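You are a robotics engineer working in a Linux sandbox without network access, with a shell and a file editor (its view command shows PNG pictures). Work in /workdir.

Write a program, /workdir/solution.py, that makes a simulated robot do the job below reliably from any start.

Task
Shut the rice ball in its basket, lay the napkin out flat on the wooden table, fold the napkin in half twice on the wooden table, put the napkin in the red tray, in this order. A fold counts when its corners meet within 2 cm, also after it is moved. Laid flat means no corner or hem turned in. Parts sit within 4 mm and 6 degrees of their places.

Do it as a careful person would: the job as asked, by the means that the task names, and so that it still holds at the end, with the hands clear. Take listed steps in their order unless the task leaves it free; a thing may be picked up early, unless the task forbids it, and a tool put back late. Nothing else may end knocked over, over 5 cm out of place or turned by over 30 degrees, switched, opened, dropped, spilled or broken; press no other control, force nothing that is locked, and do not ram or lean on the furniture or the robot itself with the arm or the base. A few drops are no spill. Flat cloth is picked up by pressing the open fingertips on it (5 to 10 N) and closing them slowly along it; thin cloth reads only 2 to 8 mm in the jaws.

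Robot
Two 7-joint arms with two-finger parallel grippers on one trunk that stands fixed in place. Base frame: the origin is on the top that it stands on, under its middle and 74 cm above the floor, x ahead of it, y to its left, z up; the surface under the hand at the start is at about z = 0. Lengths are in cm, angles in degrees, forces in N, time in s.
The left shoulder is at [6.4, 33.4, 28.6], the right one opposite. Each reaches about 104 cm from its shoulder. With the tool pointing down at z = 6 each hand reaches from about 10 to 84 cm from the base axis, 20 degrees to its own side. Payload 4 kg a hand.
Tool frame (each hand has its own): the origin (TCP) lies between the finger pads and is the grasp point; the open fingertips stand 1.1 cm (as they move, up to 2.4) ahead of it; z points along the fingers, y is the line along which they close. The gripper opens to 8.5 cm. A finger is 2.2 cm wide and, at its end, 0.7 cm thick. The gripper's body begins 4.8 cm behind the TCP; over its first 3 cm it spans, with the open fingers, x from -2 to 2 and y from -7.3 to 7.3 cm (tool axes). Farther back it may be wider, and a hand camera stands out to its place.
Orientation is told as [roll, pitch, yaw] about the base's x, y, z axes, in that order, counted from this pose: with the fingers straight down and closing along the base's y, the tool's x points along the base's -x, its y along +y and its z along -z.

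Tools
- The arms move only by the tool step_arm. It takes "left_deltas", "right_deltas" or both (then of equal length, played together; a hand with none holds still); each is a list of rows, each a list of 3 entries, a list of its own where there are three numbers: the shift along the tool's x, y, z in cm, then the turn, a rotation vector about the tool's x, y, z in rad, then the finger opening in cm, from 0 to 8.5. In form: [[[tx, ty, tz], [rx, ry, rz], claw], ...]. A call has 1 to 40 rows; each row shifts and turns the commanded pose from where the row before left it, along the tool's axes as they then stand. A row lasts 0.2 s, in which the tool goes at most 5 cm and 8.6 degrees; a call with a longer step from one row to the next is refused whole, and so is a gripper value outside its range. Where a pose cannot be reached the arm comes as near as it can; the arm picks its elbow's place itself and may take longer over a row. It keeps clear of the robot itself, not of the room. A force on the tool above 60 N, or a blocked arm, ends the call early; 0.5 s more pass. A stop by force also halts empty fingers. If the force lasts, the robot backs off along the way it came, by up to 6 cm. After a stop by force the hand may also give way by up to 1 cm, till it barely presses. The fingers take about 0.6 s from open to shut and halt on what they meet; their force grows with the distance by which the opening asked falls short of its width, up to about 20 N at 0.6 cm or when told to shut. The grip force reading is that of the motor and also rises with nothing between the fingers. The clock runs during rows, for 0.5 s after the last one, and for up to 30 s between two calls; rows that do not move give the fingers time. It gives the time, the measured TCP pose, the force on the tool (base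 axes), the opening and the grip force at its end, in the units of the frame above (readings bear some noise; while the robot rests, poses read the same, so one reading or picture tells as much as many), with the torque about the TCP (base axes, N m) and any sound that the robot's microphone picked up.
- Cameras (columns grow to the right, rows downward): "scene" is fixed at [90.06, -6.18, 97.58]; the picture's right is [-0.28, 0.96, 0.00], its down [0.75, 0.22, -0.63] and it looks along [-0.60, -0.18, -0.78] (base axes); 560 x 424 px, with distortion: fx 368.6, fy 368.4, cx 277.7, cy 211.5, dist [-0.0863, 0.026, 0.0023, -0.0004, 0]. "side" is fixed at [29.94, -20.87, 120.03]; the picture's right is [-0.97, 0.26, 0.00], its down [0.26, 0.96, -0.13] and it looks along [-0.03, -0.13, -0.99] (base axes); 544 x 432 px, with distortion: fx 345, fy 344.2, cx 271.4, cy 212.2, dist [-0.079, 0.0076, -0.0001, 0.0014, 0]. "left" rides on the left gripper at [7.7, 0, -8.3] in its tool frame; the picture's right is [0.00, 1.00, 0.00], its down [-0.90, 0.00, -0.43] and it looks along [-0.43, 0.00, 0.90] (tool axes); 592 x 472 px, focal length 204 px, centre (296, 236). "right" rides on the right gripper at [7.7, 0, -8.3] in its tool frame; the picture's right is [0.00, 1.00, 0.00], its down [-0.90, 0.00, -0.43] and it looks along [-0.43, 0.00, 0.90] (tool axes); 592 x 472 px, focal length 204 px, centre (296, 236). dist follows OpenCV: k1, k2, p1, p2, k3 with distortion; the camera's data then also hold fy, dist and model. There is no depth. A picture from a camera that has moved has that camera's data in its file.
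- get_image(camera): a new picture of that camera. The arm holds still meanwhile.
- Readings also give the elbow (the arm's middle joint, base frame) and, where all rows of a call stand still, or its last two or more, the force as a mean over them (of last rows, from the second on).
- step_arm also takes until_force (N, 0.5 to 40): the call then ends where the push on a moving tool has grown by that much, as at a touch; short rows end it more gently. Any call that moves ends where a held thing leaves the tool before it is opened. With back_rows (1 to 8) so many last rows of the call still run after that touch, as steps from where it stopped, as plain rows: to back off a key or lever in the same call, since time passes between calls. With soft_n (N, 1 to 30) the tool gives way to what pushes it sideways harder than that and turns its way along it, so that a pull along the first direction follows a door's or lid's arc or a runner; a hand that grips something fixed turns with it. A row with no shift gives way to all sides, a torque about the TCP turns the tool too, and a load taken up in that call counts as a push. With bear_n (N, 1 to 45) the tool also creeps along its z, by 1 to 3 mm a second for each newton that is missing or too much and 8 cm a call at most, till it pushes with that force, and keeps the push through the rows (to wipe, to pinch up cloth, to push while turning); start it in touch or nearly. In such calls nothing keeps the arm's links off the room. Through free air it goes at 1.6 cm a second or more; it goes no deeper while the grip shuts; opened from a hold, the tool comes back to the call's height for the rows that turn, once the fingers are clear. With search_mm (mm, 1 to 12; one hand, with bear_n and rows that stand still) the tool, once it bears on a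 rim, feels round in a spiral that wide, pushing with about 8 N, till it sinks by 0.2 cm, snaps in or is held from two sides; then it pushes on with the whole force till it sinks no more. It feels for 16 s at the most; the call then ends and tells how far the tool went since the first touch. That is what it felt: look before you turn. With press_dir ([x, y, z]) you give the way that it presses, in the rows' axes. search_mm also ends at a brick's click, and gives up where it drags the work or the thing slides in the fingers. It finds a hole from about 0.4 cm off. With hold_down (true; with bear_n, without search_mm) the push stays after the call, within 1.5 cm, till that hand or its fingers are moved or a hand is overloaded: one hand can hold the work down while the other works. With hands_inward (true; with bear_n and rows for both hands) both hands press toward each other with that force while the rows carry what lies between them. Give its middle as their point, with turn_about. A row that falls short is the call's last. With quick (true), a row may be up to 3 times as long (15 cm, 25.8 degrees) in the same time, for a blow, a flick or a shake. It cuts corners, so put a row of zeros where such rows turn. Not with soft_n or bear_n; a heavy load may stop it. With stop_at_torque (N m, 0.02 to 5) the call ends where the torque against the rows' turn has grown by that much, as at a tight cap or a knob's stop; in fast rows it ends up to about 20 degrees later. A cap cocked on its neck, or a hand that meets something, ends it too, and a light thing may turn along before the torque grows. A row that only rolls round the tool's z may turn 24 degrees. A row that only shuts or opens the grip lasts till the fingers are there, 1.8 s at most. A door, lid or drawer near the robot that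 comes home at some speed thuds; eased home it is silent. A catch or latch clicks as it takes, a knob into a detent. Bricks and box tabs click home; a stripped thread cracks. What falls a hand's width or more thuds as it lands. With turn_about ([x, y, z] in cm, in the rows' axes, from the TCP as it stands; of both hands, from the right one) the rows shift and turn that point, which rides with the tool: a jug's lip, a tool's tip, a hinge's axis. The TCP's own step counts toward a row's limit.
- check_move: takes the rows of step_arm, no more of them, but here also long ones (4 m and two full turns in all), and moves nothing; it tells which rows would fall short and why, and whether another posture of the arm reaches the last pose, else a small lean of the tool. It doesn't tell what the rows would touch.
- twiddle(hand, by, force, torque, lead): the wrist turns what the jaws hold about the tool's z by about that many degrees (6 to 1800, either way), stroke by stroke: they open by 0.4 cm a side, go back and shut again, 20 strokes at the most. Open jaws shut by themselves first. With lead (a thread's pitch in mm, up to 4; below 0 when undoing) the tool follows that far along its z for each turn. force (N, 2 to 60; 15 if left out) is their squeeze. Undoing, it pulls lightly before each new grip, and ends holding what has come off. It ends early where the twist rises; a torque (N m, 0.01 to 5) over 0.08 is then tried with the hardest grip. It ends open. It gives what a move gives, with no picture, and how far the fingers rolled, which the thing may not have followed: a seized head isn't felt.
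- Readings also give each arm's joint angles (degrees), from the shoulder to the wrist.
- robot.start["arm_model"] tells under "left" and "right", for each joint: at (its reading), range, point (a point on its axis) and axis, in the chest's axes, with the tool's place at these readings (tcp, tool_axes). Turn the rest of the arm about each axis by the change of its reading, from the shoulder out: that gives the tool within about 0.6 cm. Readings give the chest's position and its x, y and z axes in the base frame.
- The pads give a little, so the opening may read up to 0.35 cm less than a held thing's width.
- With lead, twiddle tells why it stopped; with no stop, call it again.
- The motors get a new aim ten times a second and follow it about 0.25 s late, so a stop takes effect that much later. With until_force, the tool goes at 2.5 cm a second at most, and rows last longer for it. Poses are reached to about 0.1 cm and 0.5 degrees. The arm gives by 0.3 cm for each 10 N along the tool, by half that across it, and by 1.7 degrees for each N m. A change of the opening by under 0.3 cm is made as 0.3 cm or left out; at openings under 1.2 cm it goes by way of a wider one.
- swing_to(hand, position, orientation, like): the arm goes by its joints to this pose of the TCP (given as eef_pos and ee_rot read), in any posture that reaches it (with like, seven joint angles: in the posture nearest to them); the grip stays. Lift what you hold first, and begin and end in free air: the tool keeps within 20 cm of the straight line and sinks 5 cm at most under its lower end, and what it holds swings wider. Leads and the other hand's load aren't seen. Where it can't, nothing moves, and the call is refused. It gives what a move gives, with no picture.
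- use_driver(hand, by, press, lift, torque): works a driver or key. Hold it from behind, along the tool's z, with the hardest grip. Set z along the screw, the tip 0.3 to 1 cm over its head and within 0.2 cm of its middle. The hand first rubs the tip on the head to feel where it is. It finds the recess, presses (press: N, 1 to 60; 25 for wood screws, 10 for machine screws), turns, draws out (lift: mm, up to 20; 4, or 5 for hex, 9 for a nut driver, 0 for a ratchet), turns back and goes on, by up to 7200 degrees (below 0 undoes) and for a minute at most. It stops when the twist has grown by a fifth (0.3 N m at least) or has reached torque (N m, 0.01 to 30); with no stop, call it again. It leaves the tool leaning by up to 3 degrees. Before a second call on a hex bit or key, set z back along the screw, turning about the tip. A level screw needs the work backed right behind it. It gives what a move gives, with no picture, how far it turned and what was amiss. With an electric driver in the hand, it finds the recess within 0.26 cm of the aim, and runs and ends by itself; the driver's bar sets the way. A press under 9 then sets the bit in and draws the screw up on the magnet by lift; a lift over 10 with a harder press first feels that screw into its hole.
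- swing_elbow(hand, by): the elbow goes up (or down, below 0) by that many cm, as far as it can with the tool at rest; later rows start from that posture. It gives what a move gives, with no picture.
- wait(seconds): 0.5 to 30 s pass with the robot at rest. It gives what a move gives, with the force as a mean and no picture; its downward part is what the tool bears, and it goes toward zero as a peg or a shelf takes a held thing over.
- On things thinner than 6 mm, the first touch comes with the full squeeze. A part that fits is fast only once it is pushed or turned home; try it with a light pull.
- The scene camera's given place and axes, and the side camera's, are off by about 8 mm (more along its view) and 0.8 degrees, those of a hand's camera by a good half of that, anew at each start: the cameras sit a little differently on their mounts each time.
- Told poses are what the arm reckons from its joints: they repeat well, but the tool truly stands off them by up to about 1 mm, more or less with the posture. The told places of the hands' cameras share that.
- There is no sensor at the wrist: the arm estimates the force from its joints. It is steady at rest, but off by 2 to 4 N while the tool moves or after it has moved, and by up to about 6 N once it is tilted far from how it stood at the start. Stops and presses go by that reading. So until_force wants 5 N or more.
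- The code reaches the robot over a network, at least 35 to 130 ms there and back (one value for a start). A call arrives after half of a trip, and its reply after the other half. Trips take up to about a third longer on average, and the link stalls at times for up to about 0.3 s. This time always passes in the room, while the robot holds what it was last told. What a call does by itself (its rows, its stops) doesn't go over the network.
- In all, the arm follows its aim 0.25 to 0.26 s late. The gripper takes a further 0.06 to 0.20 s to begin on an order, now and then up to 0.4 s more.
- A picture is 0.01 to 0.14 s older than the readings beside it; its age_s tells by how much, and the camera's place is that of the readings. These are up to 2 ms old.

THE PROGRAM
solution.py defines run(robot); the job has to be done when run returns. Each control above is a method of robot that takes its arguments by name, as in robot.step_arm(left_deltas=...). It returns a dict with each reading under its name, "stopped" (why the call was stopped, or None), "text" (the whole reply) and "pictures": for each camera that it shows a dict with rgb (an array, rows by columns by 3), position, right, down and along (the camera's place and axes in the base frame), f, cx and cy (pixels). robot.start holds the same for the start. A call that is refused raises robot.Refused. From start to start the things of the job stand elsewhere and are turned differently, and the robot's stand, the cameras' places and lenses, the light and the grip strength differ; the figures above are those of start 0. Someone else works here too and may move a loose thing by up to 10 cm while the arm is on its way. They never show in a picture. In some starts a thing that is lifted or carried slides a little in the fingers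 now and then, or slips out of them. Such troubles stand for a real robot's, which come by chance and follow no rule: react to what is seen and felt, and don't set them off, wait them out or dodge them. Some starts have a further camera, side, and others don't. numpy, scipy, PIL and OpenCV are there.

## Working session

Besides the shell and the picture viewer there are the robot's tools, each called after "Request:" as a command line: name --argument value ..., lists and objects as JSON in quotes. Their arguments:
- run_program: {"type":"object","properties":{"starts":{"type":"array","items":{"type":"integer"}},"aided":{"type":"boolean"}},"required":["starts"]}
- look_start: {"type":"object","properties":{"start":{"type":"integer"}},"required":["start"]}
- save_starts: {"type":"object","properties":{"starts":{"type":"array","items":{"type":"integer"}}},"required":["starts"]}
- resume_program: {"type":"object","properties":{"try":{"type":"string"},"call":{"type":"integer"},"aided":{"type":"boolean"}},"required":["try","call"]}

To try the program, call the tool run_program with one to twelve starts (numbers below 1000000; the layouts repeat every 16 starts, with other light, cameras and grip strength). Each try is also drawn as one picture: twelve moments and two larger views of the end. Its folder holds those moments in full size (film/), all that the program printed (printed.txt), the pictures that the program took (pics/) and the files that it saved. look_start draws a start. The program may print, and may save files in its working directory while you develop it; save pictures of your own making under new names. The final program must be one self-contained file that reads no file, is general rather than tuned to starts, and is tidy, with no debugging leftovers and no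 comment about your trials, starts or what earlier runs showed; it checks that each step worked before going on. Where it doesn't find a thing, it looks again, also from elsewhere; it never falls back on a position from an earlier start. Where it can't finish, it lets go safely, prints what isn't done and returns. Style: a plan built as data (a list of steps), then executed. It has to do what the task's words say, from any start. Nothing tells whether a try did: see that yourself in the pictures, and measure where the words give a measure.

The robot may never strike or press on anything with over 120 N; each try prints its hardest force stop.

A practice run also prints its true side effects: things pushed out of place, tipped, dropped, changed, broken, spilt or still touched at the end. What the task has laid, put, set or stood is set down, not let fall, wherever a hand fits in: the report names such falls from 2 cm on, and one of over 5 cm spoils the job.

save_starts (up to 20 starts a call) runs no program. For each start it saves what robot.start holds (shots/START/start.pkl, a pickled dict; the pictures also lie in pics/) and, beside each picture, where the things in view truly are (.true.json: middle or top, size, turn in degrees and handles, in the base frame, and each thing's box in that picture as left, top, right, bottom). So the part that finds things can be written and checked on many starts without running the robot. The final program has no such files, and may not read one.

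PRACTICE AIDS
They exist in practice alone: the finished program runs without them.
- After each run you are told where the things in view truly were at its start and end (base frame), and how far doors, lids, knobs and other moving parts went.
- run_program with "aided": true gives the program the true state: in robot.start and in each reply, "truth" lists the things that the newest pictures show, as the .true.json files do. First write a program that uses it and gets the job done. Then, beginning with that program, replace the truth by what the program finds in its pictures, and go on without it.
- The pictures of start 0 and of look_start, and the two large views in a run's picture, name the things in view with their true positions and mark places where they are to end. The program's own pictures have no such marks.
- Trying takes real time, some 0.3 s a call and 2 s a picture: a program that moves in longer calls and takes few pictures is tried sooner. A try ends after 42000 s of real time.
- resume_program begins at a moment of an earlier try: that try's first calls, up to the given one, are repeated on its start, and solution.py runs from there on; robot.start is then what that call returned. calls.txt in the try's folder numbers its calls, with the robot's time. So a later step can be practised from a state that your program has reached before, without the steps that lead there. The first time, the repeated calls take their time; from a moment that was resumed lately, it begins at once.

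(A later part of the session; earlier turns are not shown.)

```bash
cd /workdir && cat src/30_views.py src/32_things_view.py
```

```text
# ---------------------------------------------------------------- pictures

def camera_axes(picture):
    return np.array([picture["right"], picture["down"], picture["along"]], float)


def project(picture, points):
    """Pixels of points in the base frame."""
    q = (np.asarray(points, float) - picture["position"]) @ camera_axes(picture).T
    depth = np.maximum(q[..., 2], 1e-3)
    x, y = q[..., 0] / depth, q[..., 1] / depth
    if "dist" in picture:
        k1, k2, p1, p2, k3 = picture["dist"]
        r2 = np.minimum(x * x + y * y, 2.0)
        k = 1 + r2 * (k1 + r2 * (k2 + r2 * k3))
        x, y = (x * k + 2 * p1 * x * y + p2 * (r2 + 2 * x * x),
                y * k + p1 * (r2 + 2 * y * y) + 2 * p2 * x * y)
    return np.stack([picture["f"] * x + picture["cx"],
                     picture.get("fy", picture["f"]) * y + picture["cy"]], -1)


def remounted(picture, mount):
    """The picture with its camera shifted (cm) and turned (degrees) in the camera's own axes."""
    axes = camera_axes(picture)
    right, down, along = Rotation.from_rotvec(mount[3:], degrees=True).as_matrix().T @ axes
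    return dict(picture, position=picture["position"] + mount[:3] @ axes, right=right, down=down, along=along)


def mount_error(pictures, places, z):
    """How a hand camera must be remounted so that its pictures agree on points at height z."""
    rays = [(np.c_[p, np.full(len(p), z)] - picture["position"]) @ camera_axes(picture).T
            for picture, p in zip(pictures, places)]

    def misses(mount):
        spots = []
        for picture, ray in zip(pictures, rays):
            camera = remounted(picture, mount)
            way = ray @ camera_axes(camera)
            spots.append(camera["position"][:2] + way[:, :2] * (z - camera["position"][2]) / way[:, 2:])
        return np.r_[(spots - np.mean(spots, 0)).ravel() / 0.05, mount / [0.3, 0.3, 0.4, 0.4, 0.4, 0.4]]

    return least_squares(misses, np.zeros(6), loss="soft_l1", f_scale=2.0).x


def sample(image, pixels):
    pixels = np.asarray(pixels, np.float32)
    flat = pixels.reshape(-1, pixels.shape[-2], 2) if pixels.ndim > 2 else pixels.reshape(1, -1, 2)
    values = cv2.remap(image, flat[..., 0], flat[..., 1], cv2.INTER_LINEAR, borderMode=cv2.BORDER_REPLICATE)
    return values.reshape(pixels.shape[:-1] + image.shape[2:])


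class TopView:
    """A picture redrawn as seen from straight above, for what lies at one height."""

    def __init__(self, picture, centre, half, z=0.1, step=0.1):
        self.picture, self.step = picture, step
        self.origin = np.asarray(centre, float)[:2] - half
        rows, columns = np.mgrid[0:int(2 * half / step), 0:int(2 * half / step)]
        self.grid = self.origin + np.stack([rows, columns], -1) * step
        pixels = project(picture, np.dstack([self.grid, np.full(rows.shape, z)])).astype(np.float32)
        height, width = picture["rgb"].shape[:2]
        self.seen = ((pixels > 0) & (pixels < [width - 1, height - 1])).all(-1)
        self.rgb = cv2.remap(picture["rgb"], pixels[..., 0], pixels[..., 1], cv2.INTER_CUBIC,
                             borderMode=cv2.BORDER_REPLICATE)
        smooth = cv2.GaussianBlur(self.rgb.astype(np.float32), (0, 0), 1.0) + 6.0
        self.light = smooth.mean(-1)
        self.warmth = np.log(smooth[..., 0] / smooth[..., 2])
        self.redness = np.log(smooth[..., 0] / smooth[..., 1])

    def place(self, pixels):
        return self.origin + np.asarray(pixels, float)[..., ::-1] * self.step

    def pixels(self, places):
        return ((np.asarray(places, float)[..., :2] - self.origin) / self.step)[..., ::-1]

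    def at(self, image, places):
        return sample(image.astype(np.float32), self.pixels(places))

    def morph(self, mask, operation, radius):
        disc = cv2.getStructuringElement(cv2.MORPH_ELLIPSE, (2 * max(1, round(radius / self.step)) + 1,) * 2)
        return cv2.morphologyEx(mask.astype(np.uint8), operation, disc) > 0

    def distance_from(self, mask):
        return cv2.distanceTransform((~mask).astype(np.uint8), cv2.DIST_L2, 5) * self.step

    def band(self, inner, outer):
        """A kernel that averages over a ring, and the angle of each of its cells."""
        reach = int(outer / self.step) + 1
        x, y = np.mgrid[-reach:reach + 1, -reach:reach + 1] * self.step
        weight = np.clip(np.minimum(np.hypot(x, y) - inner, outer - np.hypot(x, y)) / self.step + 0.5, 0, 1)
        return weight / weight.sum(), np.arctan2(y, x)

    def mean(self, image, inner, outer):
        return cv2.filter2D(image.astype(np.float32), -1, self.band(inner, outer)[0])

    def roundness(self, inner, outer):
        """From -1 to 1, how well the edges in a ring around each place run along that ring."""
        slopes = np.array([np.gradient(layer, self.step) for layer in (np.log(self.light), self.warmth)])
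        xx, yy, xy = ((slopes[:, i] * slopes[:, k]).sum(0) for i, k in ((0, 0), (1, 1), (0, 1)))
        weight, angle = self.band(inner, outer)
        power = (xx + yy + 0.05) / np.maximum(self.seen, 1e-6)
        return (cv2.filter2D((xx - yy) / power, -1, weight * np.cos(2 * angle))
                + cv2.filter2D(2 * xy / power, -1, weight * np.sin(2 * angle)))

    def peak(self, score, least):
        """The middle of the highest hill of the score, if it is that high."""
        if score.max() < least:
            return None
        top = self.grid.reshape(-1, 2)[score.argmax()]
        weight = np.maximum(score - 0.8 * score.max(), 0) * (np.linalg.norm(self.grid - top, axis=-1) < 0.8)
        return (self.grid * weight[..., None]).sum((0, 1)) / weight.sum()

    def outline(self, mask):
        """The border of the mask's largest part, anticlockwise, a point every millimetre."""
        contours = cv2.findContours(mask.astype(np.uint8), cv2.RETR_EXTERNAL, cv2.CHAIN_APPROX_NONE)[0]
        points = self.place(max(contours, key=cv2.contourArea)[:, 0])
        if cross(points, np.roll(points, -1, 0)).sum() < 0:
            points = points[::-1]
        points = gaussian_filter1d(points, 1.5, axis=0, mode="wrap")
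        points = np.vstack([points, points[:1]])
        run = np.r_[0.0, np.cumsum(np.linalg.norm(np.diff(points, axis=0), axis=1))]
        marks = np.arange(0.0, run[-1], 0.1)
        return np.c_[np.interp(marks, run, points[:, 0]), np.interp(marks, run, points[:, 1])]


def filled_part(mask, weights):
    """The connected part of the mask that holds most of the weights, holes filled."""
    count, labels = cv2.connectedComponents(mask.astype(np.uint8))
    part = np.zeros(mask.shape, np.uint8)
    if count > 1:
        best = 1 + np.argmax(np.bincount(labels.ravel(), weights.ravel(), count)[1:])
        contours = cv2.findContours((labels == best).astype(np.uint8), cv2.RETR_EXTERNAL, cv2.CHAIN_APPROX_NONE)[0]
        cv2.drawContours(part, contours, -1, 1, -1)
    return part > 0


def fit_line(points):
    """A point on the line through the points, and its direction from first to last."""
    middle = points.mean(0)
    way = np.linalg.svd(points - middle, full_matrices=False)[2][0]
    return middle, way if way @ (points[-1] - points[0]) > 0 else -way


# ---------------------------------------------------------------- seeing the table and what stands on it

BALL_RADIUS, BALL_MIDDLE = 2.65, 2.2
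BASKET_RIM, BASKET_FLOOR = 8.0, 3.4
LID_RADIUS, LID_TOP, KNOB_RADIUS, KNOB_TOP = 4.7, 3.8, 1.1, 6.0
LID_SEAT = 4.6           # height of the lid's lower edge when it sits on the basket
BOARD = 1.0              # thickness of the board that things may stand on
TRAY, TRAY_RIM, TRAY_FLOOR = 25.0, 2.0, 0.4

Tray = namedtuple("Tray", "middle turn")


class Table(namedtuple("Table", "front left right")):
    """The x of the table's front edge and the y of its two ends."""

    def holds(self, places, margin=0.0):
        x, y = places[..., 0], places[..., 1]
        return (x < self.front + margin) & (y < self.left + margin) & (y > self.right - margin)

    def wood(self, picture):
        """Warmth, redness and light of the bare top in a picture."""
        view = TopView(picture, picture["position"], 30.0, 0.0, 0.5)
        top = view.seen & self.holds(view.grid) & (view.warmth > 0.2) & (view.redness < 0.5)
        if not top.any():
            raise Failed("the table is not in view")
        return [np.median(layer[top]) for layer in (view.warmth, view.redness, view.light)]


def table_edges(picture, side):
    """The front edge and the left (side 1) or right (side -1) end, seen from above the table."""
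    view = TopView(picture, picture["position"], 50.0, 0.0, 0.25)
    ahead, across = np.moveaxis(view.grid - picture["position"][:2], -1, 0)
    under = (abs(ahead + 3.0) < 12.0) & (abs(across) < 30.0) & (view.redness < 0.5)
    warmth, light = np.percentile(view.warmth[under], 60), np.median(view.light[under])
    wood = view.seen & (view.warmth > warmth - 0.2) & ((view.light > 0.55 * light) | (view.warmth > warmth))
    top = filled_part(view.morph(view.morph(wood, cv2.MORPH_OPEN, 0.5), cv2.MORPH_CLOSE, 1.0), under)
    fronts = np.where(top, view.grid[..., 0], -1e3).max(0)[abs(across[0] * side + 14.0) < 18.0]
    ends = np.where(top, view.grid[..., 1] * side, -1e3).max(1)[abs(ahead[:, 0] + 8.0) < 9.0]
    front, end = np.median(fronts), np.median(ends)
    steady = min(np.mean(abs(fronts - front) < 1.0), np.mean(abs(ends - end) < 1.5)) > 0.4
    within = max(front - picture["position"][0], end - picture["position"][1] * side) < 47.0
    return (float(front), float(end * side)) if steady and within else None


def find_tray(picture, table, centre, half):
    view = TopView(picture, centre, half, TRAY_RIM, 0.15)
    red = view.seen & table.holds(view.grid, 6.0) & (view.redness > table.wood(picture)[1] + 0.4)
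    red = filled_part(view.morph(red, cv2.MORPH_CLOSE, 0.6), red)
    if red.sum() < 100:
        return None
    middle, sides, turn = cv2.minAreaRect(view.outline(red).astype(np.float32))
    return Tray(np.array(middle), wrap(turn, 90.0)) if np.abs(np.subtract(sides, TRAY)).max() < 2.0 else None


def find_ball(picture, table, centre, half, foot=BOARD / 2):
    """A round, pale, bright patch with nothing blue in it."""
    view = TopView(picture, centre, half, foot + BALL_MIDDLE + 0.6)
    warmth, _, light = table.wood(picture)
    pale = (abs(view.warmth - warmth + 0.38) < 0.24) & (view.light > 0.6 * light)
    fits = table.holds(view.grid, 2.0) & (view.mean(pale, -1.0, BALL_RADIUS - 0.6) > 0.8)
    return view.peak(view.roundness(BALL_RADIUS - 0.25, BALL_RADIUS + 0.25) * fits, 0.3)


def knob_contrast(view):
    """How much darker and redder each place is than the ring around it."""
    shade = view.redness - 0.5 * np.log(view.light)
    return view.mean(shade, -1.0, KNOB_RADIUS - 0.2) - view.mean(shade, KNOB_RADIUS + 0.7, KNOB_RADIUS + 1.7)


def find_lid(picture, table, centre, half, foot=BOARD / 2):
    """The place of the knob: a small dark round in the middle of a large one."""
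    knobs = TopView(picture, centre, half, foot + KNOB_TOP - 0.3)
    discs = TopView(picture, centre, half, foot + LID_TOP)
    disc = cv2.dilate(discs.roundness(LID_RADIUS - 0.25, LID_RADIUS + 0.25), np.ones((13, 13)))
    warm = knobs.mean(knobs.warmth, -1.0, 3.0) > table.wood(picture)[0] - 0.25
    fits = table.holds(knobs.grid, 1.0) & warm & (disc > 0.25) & (knob_contrast(knobs) > 0.15)
    return knobs.peak(knobs.roundness(KNOB_RADIUS - 0.2, KNOB_RADIUS + 0.2) * fits, 0.4)


def find_basket(picture, table, centre, half):
    """A wicker-coloured ring with no knob in its middle."""
    view = TopView(picture, centre, half, BASKET_RIM)
    knob = cv2.dilate(knob_contrast(TopView(picture, centre, half, KNOB_TOP)) *
                      (view.mean(view.warmth, 2.6, 3.4) < view.mean(view.warmth, -1.0, 2.0) + 0.1), np.ones((15, 15)))
    warm = view.mean(view.warmth, 3.3, 3.9) > table.wood(picture)[0] - 0.05
    return view.peak(view.roundness(3.5, 4.1) * (table.holds(view.grid, 1.0) & warm & (knob < 0.15)), 0.3)


def board_under(picture, table, place, radius):
    """The share of a circle round a thing that runs over the board, and the heading toward that share."""
    view = TopView(picture, place, radius + 8.0, BOARD)
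    warmth, _, light = table.wood(picture)
    board = view.morph((abs(view.warmth - warmth + 0.45) < 0.2) & (view.light > 0.6 * light), cv2.MORPH_OPEN, 0.4)
    ring = np.array([toward(a) for a in range(0, 360, 5)])
    on_board = view.at(board, place + ring * radius) > 0.5
    return float(on_board.mean()), heading(ring[on_board].sum(0))
```

```bash
cd /workdir && cat src/35_cloth_view.py src/36_weave_view.py dev/hooks.py dev/e10.py dev/e9.py
```

```text
# ---------------------------------------------------------------- seeing the napkin

NAPKIN = 35.0            # side of the napkin
CHECK = NAPKIN / 20      # side of one of its checks

# u and v run along the two edges; match tells how well the checks fit a true corner that lies
# flat, and blue which of the two edges has a blue stripe along it.
Corner = namedtuple("Corner", "tip u v match blue")


class Cloth:
    """The napkin as one top view shows it."""

    def __init__(self, view, mask):
        self.view, self.mask = view, mask
        self.outline = view.outline(mask)
        self.area = mask.sum() * view.step ** 2
        self.middle = view.grid[mask].mean(0)
        self.depth = view.distance_from(~mask)
        self.corners = sorted(self.find_corners(), key=lambda c: -c.match)

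    @classmethod
    def find(cls, view, allowed):
        """The blue checks and the pale ones among them, told from the wood by their colour."""
        usable = view.seen & allowed
        lit = usable & (view.light > 45)
        if lit.sum() < 500:
            return None
        wood = np.percentile(view.warmth[lit], 85)
        blue = view.morph(usable & (view.warmth < wood - 0.95) & (view.rgb[..., 2] > 45), cv2.MORPH_OPEN, 0.2)
        if blue.sum() * view.step ** 2 < 12.0:
            return None
        away = view.distance_from(blue)
        core = view.morph(blue, cv2.MORPH_CLOSE, 2.0)
        white = np.percentile(view.warmth[core], 85)
        around = (lit & (away > 3.5) & (away < 8.0) & (abs(view.warmth - wood) < 0.3)).astype(np.float32)
        window = (int(20 / view.step),) * 2
        local = (cv2.blur(view.warmth * around, window) + 1e-3 * wood) / (cv2.blur(around, window) + 1e-3)
        bright = view.light > 0.3 * np.percentile(view.light[core], 85)
        pale = usable & (view.warmth < (white + local) / 2) & (away < 3.2) & (bright | core)
        mask = filled_part(view.morph(pale, cv2.MORPH_OPEN, 0.2), blue)
        return cls(view, mask) if mask.sum() * view.step ** 2 > 60.0 else None

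    def inside(self, places):
        """How far inside the outline the places lie."""
        return self.view.at(self.depth, places)

    def weave(self, tip, u, v, size=5.2):
        """How well the checks fit those of a corner at tip, and which edges are blue."""
        a, b = np.meshgrid(*[np.arange(0.3, size, 0.2)] * 2, indexing="ij")
        seen = -self.view.at(self.view.warmth, tip + a[..., None] * u + b[..., None] * v)
        seen = unit(seen - seen.mean())
        fits = []
        for blue in ((0, 0), (0, 1), (1, 0), (1, 1)):
            p, q = (b // CHECK + blue[0]) % 2, (a // CHECK + blue[1]) % 2
            model = 0.25 * (p + q) + 0.5 * p * q
            fits.append((float((unit(model - model.mean()) * seen).sum()), blue))
        return max(fits)

    def find_corners(self):
        line, count = self.outline, len(self.outline)
        ahead, behind = np.roll(line, -25, 0) - line, line - np.roll(line, 25, 0)
        turn = np.degrees(np.arctan2(cross(behind, ahead), (behind * ahead).sum(1)))
        for i in np.flatnonzero((turn > 45) & (turn == maximum_filter1d(turn, 31, mode="wrap"))):
            a, u = fit_line(line[(i + np.arange(6, 50)) % count])
            b, v = fit_line(line[(i - np.arange(6, 50)) % count])
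            angle = np.degrees(np.arctan2(cross(u, v), u @ v))
            if 25 < angle < 140:
                tip = a + u * cross(b - a, v) / cross(u, v)
                tip = tip if dist(tip, line[i]) < 1.0 else line[i]
                match, blue = self.weave(tip, u, v)
                yield Corner(tip, u, v, match - max(0.0, abs(angle - 90) - 28) / 100, blue)

    def quad(self):
        """The four points of the outline that span the most, anticlockwise."""
        points = self.outline[::2]
        hull = points[np.sort(cv2.convexHull(points.astype(np.float32), returnPoints=False)[:, 0])]
        across = hull[None] - hull[:, None]
        sides = cross(across[:, :, None], across[:, None, :])
        i, k = np.unravel_index(np.argmax(sides.max(2) - sides.min(2)), sides.shape[:2])
        return hull[[i, sides[i, k].argmin(), k, sides[i, k].argmax()]]

    def corner_at(self, point, within=1.5):
        near = [c for c in self.corners if dist(c.tip, point) < within]
        return near[0] if near else None


class Weave:
    """The lattice of blue checks on the napkin's top layer; it maps the table to the cloth and back.

    Cloth coordinates are in cm, the first running roughly along x and the second along y.
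    """

    def __init__(self, cloth):
        self.cloth = cloth
        view = cloth.view
        blue = (view.warmth < np.mean(np.percentile(view.warmth[cloth.mask], [10, 50]))) & cloth.mask
        _, _, stats, middles = cv2.connectedComponentsWithStats(view.morph(blue, cv2.MORPH_OPEN, 0.3).astype(np.uint8))
        size = stats[:, cv2.CC_STAT_AREA] * (view.step / CHECK) ** 2
        self.places, self.marks = self.chain(view.place(middles[(size > 0.4) & (size < 1.5)]))

    @staticmethod
    def chain(spots):
        """Numbers the spots from the middle outward, each by its step from a neighbour."""
        steps = (spots[:, None] - spots[None]).reshape(-1, 2) @ [1.0, 1.0j]
        steps = steps[abs(abs(steps) - 2 * CHECK) < 0.5]
        if len(steps) < 8:
            return np.zeros((0, 2)), np.zeros((0, 2))
        first = toward(np.degrees(np.angle((steps ** 4).sum())) / 4)
        frame = 2 * CHECK * np.array([first, left_of(first)])
        found = {(0, 0): int(np.linalg.norm(spots - spots.mean(0), axis=1).argmin())}
        queue = [(0, 0)]
        for i, k in queue:
            for step in ((1, 0), (0, 1), (-1, 0), (0, -1)):
                cell = (i + step[0], k + step[1])
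                off = np.linalg.norm(spots - spots[found[i, k]] - step @ frame, axis=1)
                if cell not in found and off.min() < 0.9 and off.argmin() not in found.values():
                    found[cell] = int(off.argmin())
                    queue.append(cell)
        return spots[list(found.values())], 2 * CHECK * np.array(list(found), float)

    @staticmethod
    def carry(points, source, target):
        """Maps points by the affine map that fits the pairs nearest to each."""
        offset = source[None] - np.atleast_2d(points)[:, None]
        far = (offset ** 2).sum(-1)
        weight = np.exp((far.min(1, keepdims=True) - far) / 18.0) + 1e-4
        design = np.concatenate([np.ones(far.shape + (1,)), offset], -1)
        weighted = (design * weight[..., None]).transpose(0, 2, 1)
        fit = np.linalg.solve(weighted @ design + 1e-6 * np.eye(3), weighted @ target)
        return fit[:, 0].reshape(np.shape(points))

    def on_table(self, marks):
        return self.carry(marks, self.marks, self.places)

    def on_cloth(self, places):
        return self.carry(places, self.places, self.marks)


def jaws_middle(picture):
    """The column about which the dark fingers are mirrored in a hand camera's picture."""
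    strip = picture["rgb"][int(picture["cy"]) + 29:int(picture["cy"]) + 65].max(-1).astype(float)
    dark = np.clip(2.0 - strip / (0.25 * np.percentile(strip, 90)), 0.0, 1.0)
    mirrored = sum(np.convolve(row, row) for row in dark)
    first = 2 * int(picture["cx"]) - 50
    return (first + mirrored[first:first + 100].argmax()) / 2


def crease_offset(picture, at, nearest):
    """The step from the jaws' middle to the border between two rows of checks.

    The checks are read on both sides of the jaws, from nearest outward, so that it
    works over the flat cloth and on a ridge that has been pinched up alike.
    """
    drift = (project(picture, at.tips)[0] - jaws_middle(picture)) / picture["f"]
    depth = (at.tips - picture["position"]) @ picture["along"]
    view = TopView(remounted(picture, np.r_[drift * depth, np.zeros(5)]), at.tips, 7.0, step=0.05)
    across = unit(at.axes[:2, 1])
    strip = at.tips[:2] - np.outer(np.arange(0.0, 1.2, 0.1), toward(at.yaw))
    waves = 1.0
    for side in (1, -1):
        steps = side * (nearest + np.arange(0.025, 2 * CHECK, 0.05))
        shade = view.at(view.warmth, strip[:, None] + np.outer(steps, across)).mean(0)
        waves = waves * (shade @ np.exp(1j * np.pi * steps / CHECK))
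    return across * np.angle(-waves) * CHECK / (2 * np.pi)


# ---- dev overlay
import time as _time, json as _json, builtins as _b
_LOG=open('log.txt','a')
def log(*a):
    _LOG.write(' '.join(str(np.round(x,1).tolist()) if isinstance(x,np.ndarray) else ('%.2f'%x if isinstance(x,float) else str(x)) for x in a).replace(', ',',')+'\n'); _LOG.flush()
TRUTH={}
class Spy:
    def __init__(s,r):
        s.r=r; s.Refused=r.Refused; s.start=s.last=r.start; s.n=0; s.t0=_time.time(); s.keep(r.start)
    def keep(s,o):
        for x in o.get('truth') or []: TRUTH[x['name']]=x
    def __getattr__(s,name):
        f=getattr(s.r,name)
        def call(**kw):
            s.n+=1
            try: o=f(**kw)
            except s.Refused as e:
                log('#%d'%s.n,name,'REFUSED',str(e)[:200]); raise
            s.keep(o)
            if name=='get_image':
                p=o['pictures'][kw['camera']]
                cv2.imwrite('p%03d_%s.png'%(s.n,kw['camera']),p['rgb'][...,::-1])
                _json.dump({'cam':{k:(v.tolist() if isinstance(v,np.ndarray) else v) for k,v in p.items() if k!='rgb'},'truth':TRUTH,'state':{k:v for k,v in getattr(s,'last',s.start).items() if k.startswith(('left_','right_'))}},open('p%03d_%s.json'%(s.n,kw['camera']),'w'))
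                log('#%d'%s.n,'pic',kw['camera'])
            elif name!='check_move':
                s.last=o
                hs=[h for h in HANDS if h+'_deltas' in kw or kw.get('hand')==h]
                extra=[l for l in o['text'].split('\n') if not l.startswith(('left_','right_','chest','time_s','left joints','right joints'))]
                log('#%d t=%.1f %s'%(s.n,o['time_s'],name[:5]),*['%s %s %s g%.2f/%.0f F%s el%s j7=%.0f'%(h[0].upper(),np.round(o[h+'_eef_pos'],1).tolist(),np.round(o[h+'_ee_rot']).astype(int).tolist(),o[h+'_finger_gap'],o[h+'_grasp_force'],np.round(o[h+'_force']).astype(int).tolist(),np.round(o[h+'_elbow']).astype(int).tolist(),o[h+'_joint angles'][6]) for h in hs],'!! '+' / '.join(extra)[:260] if extra else '')
            return o
        return call
def nap(tag=''):
    n=TRUTH.get('napkin')
    if n: log('   NAP',tag,n['own_corners'],n['lies_open'],'top',n['top_z'])
def own(): return np.array(TRUTH['napkin']['own_corners'],float)
LAY=[[42.8, -52.2], [45.5, -45.8], [43.6, -55.7], [45.6, -49.8], [45.1, -48.1], [50.1, -52.0], [46.8, -57.5], [46.9, -50.3], [43.1, -49.0], [47.6, -50.3], [46.6, -53.7], [43.1, -51.7], [50.1, -47.3], [44.1, -49.5], [44.6, -47.0], [50.4, -50.7]]
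def layout():
    return int(np.argmin(np.linalg.norm(np.array(LAY)-TRUTH['rice basket']['centre'][:2],axis=1)))

import pickle
def fix_start(robot):
    if 'arm_model' not in robot.start:
        robot.start=dict(robot.start,arm_model=ARM_MODEL)
def see(rig,hand,centre,half,name,front,rim):
    v=TopView(rig.picture(hand),centre,half); g=v.grid
    cl=Cloth.find(v,(g[...,0]<front+.5)&(g[...,1]<rim)); nap(name)
    cv2.imwrite(name+'.png',draw(cl,own())); return cl
def overview(rig,centre,name,front,rim,height=43,half=26):
    rig.travel_all({'left':pose([38,26],24,float(np.clip(rig.pose('left').yaw,40,290))),'right':rig.look_pose('right',centre,height)})
    return see(rig,'right',centre,half,name,front,rim)
def crease(cl,axis):
    w=Weave(cl); o=w.on_cloth(cl.outline[::3]); lo,hi=np.percentile(o,[8,92],axis=0); mid=(lo+hi)/2; k=1-axis
    snapped=(np.round(mid[k]/CHECK-.5)+.5)*CHECK; near=o[abs(o[:,k]-snapped)<2.5][:,axis]
    marks=np.zeros((2,2)); marks[:,k]=snapped; marks[:,axis]=near.min()+2.0,near.max()-2.0
    log('   CREASE mid',mid[k],'snapped',snapped,'n',len(w.marks),'len',marks[1,axis]-marks[0,axis]); return w.on_table(marks),marks[1,axis]-marks[0,axis]
def drape(rig,a,b,length,splay,line,start,way,run,lead,K=FINE,force=False):
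    e=unit(b-a); G={}; ahead=left_of(e)*way
    for h,p,k in (('left',a,1),('right',b,-1)):
        yaw=heading(e*k) if splay else rig.pick_yaw(h,p,heading(e))
        G[h]=rig.reachable(h,p,0,yaw,e*k*splay)
    hover(rig,G,K.opening)
    for h in HANDS:
        off=crease_offset(rig.picture(h),rig.pose(h),0.); log('   HOVER',h,float(off@ahead))
        G[h]=G[h].shifted(rig.pose(h).tips[:2]-G[h].tips[:2]+off-ahead*lead)
    pinch(rig,G,K)
    err={h:float(crease_offset(rig.picture(h),rig.pose(h),1.6)@ahead-lead) for h in HANDS}; log('   ERR',[round(err[h],2) for h in HANDS],[rig.gap(h) for h in HANDS])
    if not force and any(abs(err[h])>.35 or not EMPTY<rig.gap(h)<.6 for h in HANDS):
        rig.rise(HANDS,.5); rig.fingers(HANDS,[3.]); rig.rise(HANDS,4)
        stroke(rig,{h:g.shifted(-ahead*11) for h,g in G.items()},-ahead*5); return False
    pr=Pair(rig,splay); log('   WIDTH',pr.width,'cloth',length)
    pr.hang(np.array(start,float),NAPKIN/2-K.opening/2+2.4,line,min(max(pr.width,length),pr.width+1)+.1); rig.wait(1.0); nap('still'); rig.picture('scene')
    pr.lay(way,run,.4,0,2.2); d=left_of(toward(pr.line))*way; rig.picture('right'); rig.picture('left')
    rig.fingers(HANDS,[1.5]); nap('opened')
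    rig.sweep({h:[rig.pose(h).shifted(d*1.5,1.5),rig.pose(h).shifted(d*3,5),rig.pose(h).shifted(d*3,12)] for h in HANDS},2.5,gap=2.5); return True
def mismatch(tag):
    oc=own(); log('   MISS',tag,sorted(round(dist(oc[i],oc[j]),1) for i in range(4) for j in range(i)),'top',TRUTH['napkin']['top_z'])
def run(robot):
    robot=Spy(robot); rig=Rig(robot); T=TRUTH
    rig.picture('scene'); tb=T['wooden table']['top']; front=tb[0]+39; rim=tb[1]+69.5-27.2
    C=lambda:np.array(T['napkin']['centre'][:2]); cl=see(rig,'right',C(),26,'f0',front,rim); end=min(rim-7,10)
    for k in range(3):
        (a,b),n=crease(cl,0); ok=drape(rig,a,b,n,0,0,[front-21,end-24],1,24,0.,force=k==2)
        cl=overview(rig,C(),'f1',front,rim)
        if ok: break
    mismatch('fold1')
    for k in range(3):
        (b,a),n=crease(cl,1); ok=drape(rig,a,b,n,8,-90,[19,-4],1,24,0.,force=k==2)
        cl=overview(rig,C(),'f2',front,rim,*((30,15) if ok else ()))
        if ok: break
    mismatch('fold2'); log('real',_time.time()-robot.t0)
def cam_pose(xy,h,yaw,lean=0.):
    at=pose(xy,h,yaw,-lean*toward(yaw)); return at._replace(p=at.p-at.axes@CAMERA_ON_TOOL)
def tr(tag,*names):
    log('   TR',tag,*[(TRUTH[n]['centre'],TRUTH[n]['tilt']) for n in names])
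def run(robot):
    robot=Spy(robot); rig=Rig(robot); L=layout(); T=TRUTH; B,LD,K='sticky rice ball','woven lid','rice basket'
    rig.travel('left',cam_pose([40,18],46,180,8)); rig.picture('left')
    rig.travel('right',cam_pose([42,-68],46,0,8)); rig.picture('right')
    C=lambda n:np.array(T[n]['centre'])
    for yaw,names in ((0,(K,)),(180,(K,LD,B))):
        for n in names:
            rig.travel('right',cam_pose(C(n)[:2],{K:27,B:23,LD:25}[n],yaw)); rig.picture('right')
    b=C(B); bd=T['rice board']; c=np.array(bd['centre'][:2]); e=toward(bd['yaw'])
    def edge(p): return bd['yaw'] if abs(cross(e,p[:2]-c))-5.5>abs(e@(p[:2]-c))-10.5 else bd['yaw']+90
    yaw=pick_yaw(rig,'right',b,edge(b)+90); up=(0.4,0.8,1.1)[L%3]; want=(6,10,10,50)[L%4]; log('VARIANT',L,'up',up,'want',want,'tilt',T[B]['tilt'])
    rig.travel('right',pose(b,14,yaw),gap=7.5); rig.picture('right'); rig.go('right',pose(b,b[2]+up+2.2,yaw),speed=2.5)
    for g in np.arange(6.0,4.0,-0.3):
        rig.fingers(['right'],[g]*3)
        if rig.state['right_grasp_force']>want: break
    log('   GRIP',g,rig.gap('right'),rig.state['right_grasp_force']); tr('grip',B)
    rig.go('right',pose(b,16,yaw),speed=3); tr('up',B)
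    k=C(K); rig.go('right',cam_pose(k[:2],27,yaw),speed=3); rig.picture('right')
    rig.go('right',pose(k,16,yaw),pose(k,10.4,yaw),speed=3); tr('in',B,K); log('   GRIP',g,rig.gap('right'),rig.state['right_grasp_force'])
    rig.fingers(['right'],[6.5]*3); tr('open',B,K)
    rig.go('right',pose(k,17,yaw),cam_pose(k[:2],27,yaw),speed=3); rig.picture('right'); tr('out',B,K)
    l=C(LD); yaw=pick_yaw(rig,'right',l,edge(l))
    rig.travel('right',pose(l,14,yaw),gap=5); rig.picture('right'); rig.go('right',pose(l,l[2]+3.5,yaw),speed=2.5)
    tr('lid0',LD); rig.fingers(['right'],[0]*4); tr('lid1',LD)
    rig.go('right',pose(l,19,yaw),speed=3); rig.picture('right'); tr('lid2',LD)
    off=C(LD)-rig.pose('right').p; k=C(K); err=(0.2,0.3,0.45,0.6)[(L//3)%4]; aim=k[:2]-off[:2]+err*toward(L*70)
    rig.go('right',cam_pose(k[:2]-toward(yaw)*3,30,yaw),speed=3); rig.picture('right')
    rig.go('right',pose(aim,19,yaw),pose(aim,15.6,yaw),speed=3)
    rig.go('right',pose(aim,10,yaw),speed=0.5,until_force=6.); log('   SEAT err',err,'z',rig.pose('right').p[2]); tr('touch',LD,K)
    if rig.pose('right').p[2]>12:
        rig.fingers(['right'],[0]*8,bear_n=8.,search_mm=8); log('   SEAT search',rig.pose('right').p[2],rig.state['stopped']); tr('search',LD,K)
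    rig.fingers(['right'],[5]*2); rig.go('right',rig.pose('right').shifted(z=6),cam_pose(k[:2],29,yaw)); rig.picture('right'); tr('end',LD,K,B)
```

View /workdir/start0/pics/000_scene.png

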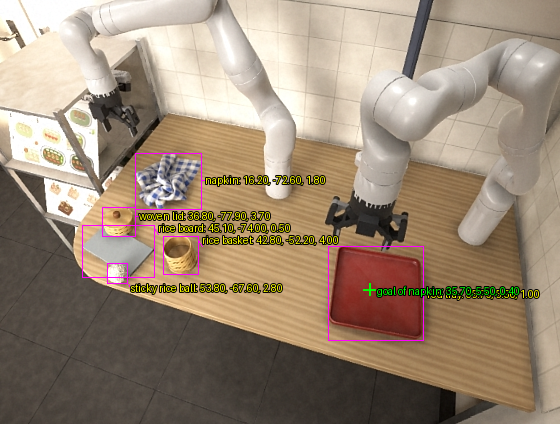

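```bash
cd /workdir && cat dev/k1.py dev/e7.py
```

```text
def tip_reach(gap): return SHUT_TIP - 1.3 * (gap / 8.5) ** 3
def reachable(rig, hand, xy, height, yaw, lean=(0., 0.), level=False, beyond=(0., 0.)):
    arm = rig.arms[hand]; way = unit(arm.base - np.asarray(xy)[:2])
    if level: way = toward(yaw) * np.sign(way @ toward(yaw))
    for extra in range(0, 31, 2):
        at = tip_pose(xy, height, yaw, np.asarray(lean) + way * extra)
        if min(arm.stretch(at), arm.stretch(at.shifted(beyond))) > 25.5: break
    return at
def pick_yaw(rig, hand, xy, yaw, turn=0., end=None):
    arm = rig.arms[hand]; now = rig.pose(hand).yaw
    def worth(y):
        a = arm.unwind(pose(xy, 5, y)); b = pose(xy if end is None else end, 5, a.yaw + turn)
        return min(arm.wrist_room(a), arm.wrist_room(b), 45) - 0.05 * abs(a.yaw - now), a.yaw
    return max(worth(yaw), worth(yaw + 180))[1]
def travel_all(rig, goals, gap=None, over=10.):
    goals = {h: rig.arms[h].unwind(g) for h, g in goals.items()}
    easy = all(abs(g.yaw - rig.pose(h).yaw) <= 100 and rig.elbow_sag(h) <= 12 for h, g in goals.items())
    if easy and len(goals) > 1:
        ways = {h: [rig.pose(h).at_height(max(over, rig.pose(h).p[2])), g.at_height(max(over, g.p[2])), g] for h, g in goals.items()}
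        if rig.sweep(ways, 4.8, gap=gap): return True
    return all([rig.travel(h, g, gap=gap, over=over) for h, g in goals.items()])
def pinch(rig, grips, opening=5., press=7.):
    travel_all(rig, {h: g.shifted(z=4) for h, g in grips.items()}, gap=opening)
    rig.sweep({h: [g.shifted(z=0.4 - SHUT_TIP + tip_reach(opening))] for h, g in grips.items()}, 2.5)
    bias = {h: float(np.clip(rig.force(h)[2], -2, 5)) for h in grips}
    groups = [list(grips)] if np.ptp(list(bias.values())) < 3 else [[h] for h in grips]
    for hands in groups:
        force = press + float(np.mean([bias[h] for h in hands]))
        rig.fingers(hands, [opening] * 5, bear_n=force)
        if not rig.fingers(hands, list(np.arange(opening - 0.7, 1.1, -0.7)) + [0, 0], bear_n=force):
            rig.fingers(hands, [0, 0], bear_n=force)
    log('   PINCH', [rig.gap(h) for h in grips], 'bias', list(bias.values())); nap('pinched')
    return held(rig, grips)
def held(rig, hands): return all(rig.gap(h) > 0.08 for h in hands)
class Pair:
    def __init__(s, rig, splay=0.):
        s.rig = rig; s.splay = splay; s.sync()
        s.turn = {h: rig.pose(h).yaw - s.line for h in HANDS}
    def sync(s):
        a, b = (s.rig.pose(h).tips for h in HANDS)
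        s.mid, s.line, s.width = (a + b)[:2] / 2, wrap(heading(b - a) + 90) - 90, dist(a, b)
    def poses(s, mid, height, line=None, width=None, pitch=0., **o):
        line = s.line if line is None else line; width = s.width if width is None else width
        e = toward(line)
        return {h: reachable(s.rig, h, np.asarray(mid) - k * e * width / 2, height, line + s.turn[h], k * e * s.splay + left_of(e) * pitch, **o) for h, k in (('left', 1), ('right', -1))}
    def sweep(s, stations, speed=3.5, **o):
        ok = s.rig.sweep({h: [st[h] for st in stations] for h in HANDS}, speed, **o); s.sync(); return ok
    def hang(s, mid, height, line, width):
        mid = np.asarray(mid, float)
        ok = s.sweep([s.poses(s.mid + (mid - s.mid) * a, height * b, s.line + (line - s.line) * a, s.width + (width - s.width) * c) for a, b, c in ((0, .12, 0), (.3, .6, .5), (.7, .95, 1), (1, 1, 1))], 4)
        for h in HANDS: s.rig.raise_elbow(h)
        s.height = height; nap('hung'); return ok
    def tighten(s, most):
        w0 = s.width; s.sweep([s.poses(s.mid, s.height, width=most)], 0.4, until_force=6.)
        log('   TIGHT from', w0, 'to', s.width, 'most', most, s.rig.state['stopped'], [s.rig.gap(h) for h in HANDS], [s.rig.force(h) for h in HANDS])
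        if s.rig.state['stopped']: s.width -= 1.0
    def lay(s, way, run, end=0.3, pitch=0., speed=3., **o):
        d = left_of(toward(s.line)) * way; H = s.height; m = s.mid
        st = [s.poses(m + d * 3, H - 1.5), s.poses(m + d * (run / 2 + 1), H / 2 + .5, pitch=way * pitch / 2), s.poses(m + d * (run - .5), end + 2.5, pitch=way * pitch, **o), s.poses(m + d * run, end, pitch=way * pitch, **o)]
        ok = s.sweep(st, speed); nap('laid'); return ok
def lift_off(rig, hands, z=9): rig.sweep({h: [rig.pose(h).shifted(z=z)] for h in hands}, 4)
def let_go(rig, hands, gap=4): rig.fingers(hands, [2, gap]); lift_off(rig, hands)
def spread(rig, ways, opening=5.5, extra=1.5, press=4.):
    rig.fingers(ways, [0] * 4, bear_n=press)
    gaps = list(np.linspace(1.3, opening, 7)) + [opening] * 3; shifts = list(np.diff([0] + gaps[:7]) / 2) + [extra / 3] * 3
    rows = {h: [[(rig.pose(h).axes.T @ np.r_[d * t, 0]).tolist(), [0, 0, 0], float(g)] for g, t in zip(gaps, shifts)] for h, d in ways.items()}
    rig.asked.update({h: opening for h in ways}); rig.play(rows, bear_n=press); nap('spread')
def look_pose(rig, hand, xy, height, yaw=None):
    arm = rig.arms[hand]
    if yaw is None:
        b = arm.bearing(xy); yaw = float(np.clip(rig.pose(hand).yaw, b + 50, b + 310)); yaw = 90 * round(yaw / 90) if arm.wrist_room(pose(xy, 5, 90 * round(yaw / 90))) > 25 else yaw
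    at = pose(xy, height, yaw, -8 * toward(yaw)); return at._replace(p=at.p - at.axes @ CAMERA_ON_TOOL)
class W: pass
def see(rig, hand, centre, half, name):
    v = TopView(rig.picture(hand), centre, half); g = v.grid
    cl = Cloth.find(v, (g[..., 0] < W.front) & (g[..., 1] > W.right) & (g[..., 1] < W.rim))
    nap(name)
    if cl: cv2.imwrite(name + '.png', draw(cl, own())); log('   SEE', name, 'area %.2f' % (cl.area / NAPKIN ** 2), [(round(c.match, 2), c.blue) for c in cl.corners[:4]])
    return cl
def park(rig, hand): return look_pose(rig, hand, [36, 26 if hand == 'left' else -30], 33)
def overview(rig, name, centre=None, height=43, half=26):
    centre = np.array([W.front - 20, W.yc]) if centre is None else centre
    L = rig.pose('left')
    travel_all(rig, {'left': pose([38, 24], 24, float(np.clip(L.yaw, 40, 290))), 'right': look_pose(rig, 'right', centre, height)})
    return see(rig, 'right', centre, half, name)
def slide_tray(rig, to, turn):
    tr = TRUTH['red tray']; c = np.array(tr['centre'][:2]); a = wrap(tr['yaw'], 90); p = c - toward(a + 90) * 12.3
    rig.travel('left', pose(p, 7, a + 180), gap=4); rig.go('left', pose(p, 3.4, a + 180), speed=2.5)
    rig.fingers(['left'], [0, 0])
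    rig.go('left', pose(np.array(to) - toward(turn + 90) * 12.3, 3.4, 180 + turn), speed=3)
    rig.fingers(['left'], [4]); lift_off(rig, ['left']); log('   TRAY', TRUTH['red tray']['centre'], TRUTH['red tray']['yaw'])
def corner_grip(rig, hand, tip, hem, side, turn, end, along=1.8, inset=3.5):
    p = tip + hem * along + side * inset; ridge = heading(hem)
    return reachable(rig, hand, p, 0, pick_yaw(rig, hand, p, ridge, turn, end), level=True)
def lay_curtain(rig, way, width, most, how):
    pr = Pair(rig); L = 29.; far = W.front - 2.5 - (NAPKIN if way > 0 else 0)
    pr.hang([far - 3 * way, W.yc], L + 3, -90, width)
    if most: pr.tighten(most)
    else: rig.wait(0.5)
    if not held(rig, HANDS): log('   LOST')
    o = dict(level=True, beyond=(4.5 * way, 0.)); pr.lay(way, L + 3, pitch=20 if how == 2 else 0, **o)
    if how == 2: pr.sweep([pr.poses(pr.mid, 0.3, **o)])
    rig.picture('left')
    if how: spread(rig, {h: np.array([way, 0.]) for h in HANDS}); rig.picture('left'); lift_off(rig, HANDS)
    else: let_go(rig, HANDS)
def untangle(rig, V, centre, tag):
    rig.travel('right', look_pose(rig, 'right', centre, 34, 90 if centre[1] < -45 else None))
    cl = see(rig, 'right', centre, 22, tag + 'a')
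    cs = [c for c in cl.corners if c.tip[1] > W.right + 8]
    c = max(cs, key=lambda c: c.match)
    i = np.argmin(np.linalg.norm(cl.outline - c.tip, axis=1)); n = len(cl.outline); opts = []
    for sgn, d, blue in ((1, c.u, c.blue[0]), (-1, c.v, c.blue[1])):
        pts = cl.outline[(i + sgn * np.arange(int(V['q'] * 10) - 25, int(V['q'] * 10) + 25)) % n]; m, e = fit_line(pts)
        opts.append(((m - c.tip) @ d - 2 * abs(cross(d, m - c.tip)) + 5 * e @ d, m, e, left_of(e) * sgn, blue))
    _, m, e, f, blue = max(opts, key=lambda o: o[0])
    q = m + f * (1.8 if V['Q'] == 'H' else 3.5); yaw = pick_yaw(rig, 'right', q, heading(f if V['Q'] == 'H' else e))
    g = reachable(rig, 'right', q, 0, yaw, level=True); log('   Q', q, 'blue', blue)
    if not pinch(rig, {'right': g}): let_go(rig, ['right']); return False
    way = [pose(q, 20, yaw), pose(q + [5, 5], 50, yaw), pose([28, -50], 52, (yaw + 180) / 2), pose([33, -25], 50, 180)] if q[1] < -45 else [pose(q, 20, yaw), pose(q, 46, yaw)]
    for k, y in enumerate((180, 120, 240)):
        rig.go('right', *way, tip_pose([32, 7], 44, y), speed=4.5); nap('hang'); rig.raise_elbow('right')
        if not held(rig, ['right']): let_go(rig, ['right']); return False
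        rig.go('right', tip_pose([32, 1], 39, y), tip_pose([32, -28], 11, y), tip_pose([32, -36], 8, y), speed=3)
        rig.travel('left', look_pose(rig, 'left', [32, -3], 30, 90))
        cl = see(rig, 'left', [32, -5], 22, tag + 'b%d' % k); R = rig.pose('right').tips
        far = np.linalg.norm(cl.outline - R[:2], axis=1); cs = [c for c in cl.corners if dist(c.tip, R[:2]) > far.max() - 7]
        if cs and cs[0].match > 0.75 or k == 2: break
        rig.travel('left', pose([36, 28], 24, 90)); way = [tip_pose([32, -25], 30, y)]
    c = cs[0]
    first = c.blue[0] != blue if c.blue[0] != c.blue[1] else c.u[0] < c.v[0]
    hem, side = (c.u, c.v) if first else (c.v, c.u)
    way = 1 if hem[0] < side[0] else -1
    turn = wrap(-90 - heading(hem)); log('   A', c.match, c.blue, 'way', way, 'turn', turn)
    if V['A'] == 'P': g = corner_grip(rig, 'left', c.tip, hem, side, turn, [35, 12])
    else: p = c.tip + unit(c.u + c.v) * 4.5; g = reachable(rig, 'left', p, 0, pick_yaw(rig, 'left', p, heading(c.u + c.v), turn, [35, 12]))
    if not pinch(rig, {'left': g}):
        rig.fingers(['left'], [5])
        if not pinch(rig, {'left': g}, 5.5, 9): let_go(rig, HANDS); return False
    pr = Pair(rig); pr.hang([19 if way > 0 else W.front - 3, W.yc], 29, -90, pr.width); pr.tighten(38)
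    if not held(rig, HANDS): pr.lay(way, 30, 1.5); let_go(rig, HANDS); return False
    pr.lay(way, W.front - 25, 1.5); let_go(rig, ['right'])
    cen = np.array([W.front - 20, W.yc]); rig.travel('right', look_pose(rig, 'right', cen + [0, -7], 36))
    cl = see(rig, 'right', cen, 26, tag + 'c'); A = rig.pose('left').tips[:2]
    cs = [c for c in cl.corners if 22 < dist(c.tip, A) < 36 and (A - c.tip)[0] * way > 12]
    if not cs: let_go(rig, ['left']); return False
    c = cs[0]; hem, side = (c.u, c.v) if c.u @ (A - c.tip) > c.v @ (A - c.tip) else (c.v, c.u)
    g = corner_grip(rig, 'right', c.tip, hem, side, wrap(90 - heading(hem)), [35, -18]); log('   D', c.match, c.blue)
    if not pinch(rig, {'right': g}):
        rig.fingers(['right'], [5])
        if not pinch(rig, {'right': g}, 5.5, 9): let_go(rig, HANDS); return False
    lay_curtain(rig, -way, 26, 32.5, V['R']); return True
def lay_again(rig, cl, how):
    Q = cl.quad(); opts = []
    cs = [cl.corner_at(p) for p in Q]; sc = [c.match if c else 0 for c in cs]
    for i in range(4):
        j = (i + 1) % 4; e = unit(Q[j] - Q[i])
        if abs(e[1]) > 0.65 and dist(Q[i], Q[j]) > 22: opts.append((2 * min(sc[i], sc[j]) + sc[i] + sc[j], i, j, e))
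    if not opts: return False
    _, i, j, e = max(opts, key=lambda o: o[0]); way = 1 if e[1] > 0 else -1; G = {}
    for k, sgn, other in ((i, 1, i - 1), (j, -1, (j + 1) % 4)):
        h = 'left' if sgn * way < 0 else 'right'
        if sc[k] > 0.6: tip, hem, side = cs[k].tip, *((cs[k].u, cs[k].v) if sgn > 0 else (cs[k].v, cs[k].u))
        else: tip, hem, side = Q[k], e * sgn, unit(Q[other] - Q[k])
        for step in np.arange(0, 5, 0.5):
            g = corner_grip(rig, h, tip + unit(hem + side) * step, hem, side, wrap(90 - heading(e), 180), [35, 12 if h == 'left' else -18])
            if cl.inside(g.tips[:2] + np.outer([-2.6, 2.6], g.axes[:2, 1])).min() > 0.3: break
        G[h] = g
    log('   AGAIN', sc[i], sc[j], 'way', way)
    if not pinch(rig, G): let_go(rig, HANDS); return True
    clean = min(sc[i], sc[j]) > 0.7
    lay_curtain(rig, way, 30.8 if clean else dist(G['left'].tips, G['right'].tips), None if clean else 32, how); return True
def is_flat():
    oc = own(); sides = [dist(oc[i], oc[i - 1]) for i in range(4)]
    log('   FLAT?', TRUTH['napkin']['lies_open'], np.array(sides), 'top', TRUTH['napkin']['top_z'])
    return TRUTH['napkin']['lies_open'] >= 0.93 and min(sides) > 33
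def drape(rig, ends, inset, opening, splay, line, start, way, run, pitch, end=0.4):
    a, b = ends; e = unit(b - a); G = {}
    for h, p, k in (('left', a, 1), ('right', b, -1)):
        p = p + e * k * inset; yaw = heading(e * k) if splay else pick_yaw(rig, h, p, heading(e))
        G[h] = reachable(rig, h, p, 0, yaw, e * k * splay, level=True)
    if not pinch(rig, G, opening): let_go(rig, HANDS); return False
    rig.picture('right')
    pr = Pair(rig, splay); pr.hang(start, NAPKIN / 2 - opening / 2 + 2.5, line, pr.width); rig.wait(0.5); rig.picture('scene')
    log('   HELD', [rig.gap(h) for h in HANDS])
    pr.lay(way, run, end, pitch, 2.5); d = left_of(toward(pr.line)) * way; rig.picture('right')
    rig.fingers(HANDS, [1.5]); nap('opened')
    rig.sweep({h: [rig.pose(h).shifted(d * 1.5, 1.5), rig.pose(h).shifted(d * 3, 5), rig.pose(h).shifted(d * 3, 12)] for h in HANDS}, 2.5, gap=2.5); return True
def mismatch(tag, pairs):
    oc = own(); log('   MISS', tag, [round(dist(oc[i], oc[j]), 1) for i, j in pairs], 'top', TRUTH['napkin']['top_z'])
def run(robot):
    robot=Spy(robot); rig=Rig(robot); L=layout(); T=TRUTH
    V=dict(Q='HP'[L%2],q=(9,12)[(L//2)%2],R=L%3,A='PD'[(L//4)%2],op=(5,6.5)[(L//2)%2],pitch=(0,-25)[L%2]); log('VARIANT',L,V)
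    tb=T['wooden table']['top']; W.front=tb[0]+39; W.right=tb[1]-69.5; edge=tb[1]+69.5
    slide_tray(rig,[min(T['red tray']['centre'][0],36),edge-14.5],0); W.rim=edge-27.2; W.yc=min(-2,W.rim-20.5)
    rig.travel('left',pose([36,28],24,100))
    flat=False; centre=np.array(T['napkin']['centre'][:2]); cl=None; passes=0
    for k in range(4):
        if cl is not None and cl.area>0.62*NAPKIN**2 and lay_again(rig,cl,(V['R']+passes)%3 if passes else V['R']): passes+=1
        elif k<3: untangle(rig,V,centre,'u%d'%k)
        else: break
        centre=np.array(T['napkin']['centre'][:2])
        if centre[1]<-45: continue
        cl=overview(rig,'o%d'%k); flat=is_flat()
        if flat: break
    log('FLAT',flat,robot.n)
    if flat or (cl is not None and T['napkin']['lies_open']>0.85):
        oc=own()[:,:2]; o=np.argsort(oc[:,0]); rear,frt=o[:2],o[2:]
        rear=sorted(rear,key=lambda i:oc[i,1]); frt=sorted(frt,key=lambda i:oc[i,1]); P1=[rear,frt]
        def on_hem(p,e):
            s=np.arange(-3,5,.1); ins=cl.inside(p+np.outer(s,e))>0; return p+e*s[np.argmax(ins)]
        a,b=oc[rear].mean(0),oc[frt].mean(0); e=unit(b-a); a,b=on_hem(a,e),on_hem(b,-e)
        if drape(rig,(a,b),1.8,V['op'],0,0,[W.front-21,-22],1,21,V['pitch']):
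            cl=overview(rig,'f1',np.array([W.front-21,-8])); mismatch('fold1',P1)
            Q=cl.quad(); o=np.argsort(Q[:,1]); a,b=Q[o[2:]].mean(0),Q[o[:2]].mean(0); xm=(own()[rear,0].mean()+own()[frt,0].mean())/2
            a[0]+=xm-(a[0]+b[0])/2; b[0]=2*xm-a[0]; e=unit(b-a); a,b=on_hem(a,e),on_hem(b,-e)
            if drape(rig,(a,b),1.8,V['op'],8,-90,[22,-15],1,21,V['pitch']):
                cl=overview(rig,'f2',np.array([36,-15]),30,15); ALL=[(i,j) for i in range(4) for j in range(i)]; mismatch('fold2',ALL)
                slide_tray(rig,[36,12],0); W.rim=60; rig.travel('left',pose([38,24],20,180))
                Q=cl.quad(); o=np.argsort(Q[:,0]); f=sorted(Q[o[2:]],key=lambda p:-p[1]); e=unit(f[1]-f[0]); n=left_of(e)*(V['op']/2+1.0)
                if drape(rig,(f[0]-n,f[1]-n),1.8,V['op'],8,-90,[24.5,12],1,20.5-V['op']/2-1,V['pitch']*.6,0.9):
                    overview(rig,'f3',np.array([36,12]),30,15); mismatch('tray',ALL)
    log('real',_time.time()-robot.t0)
```

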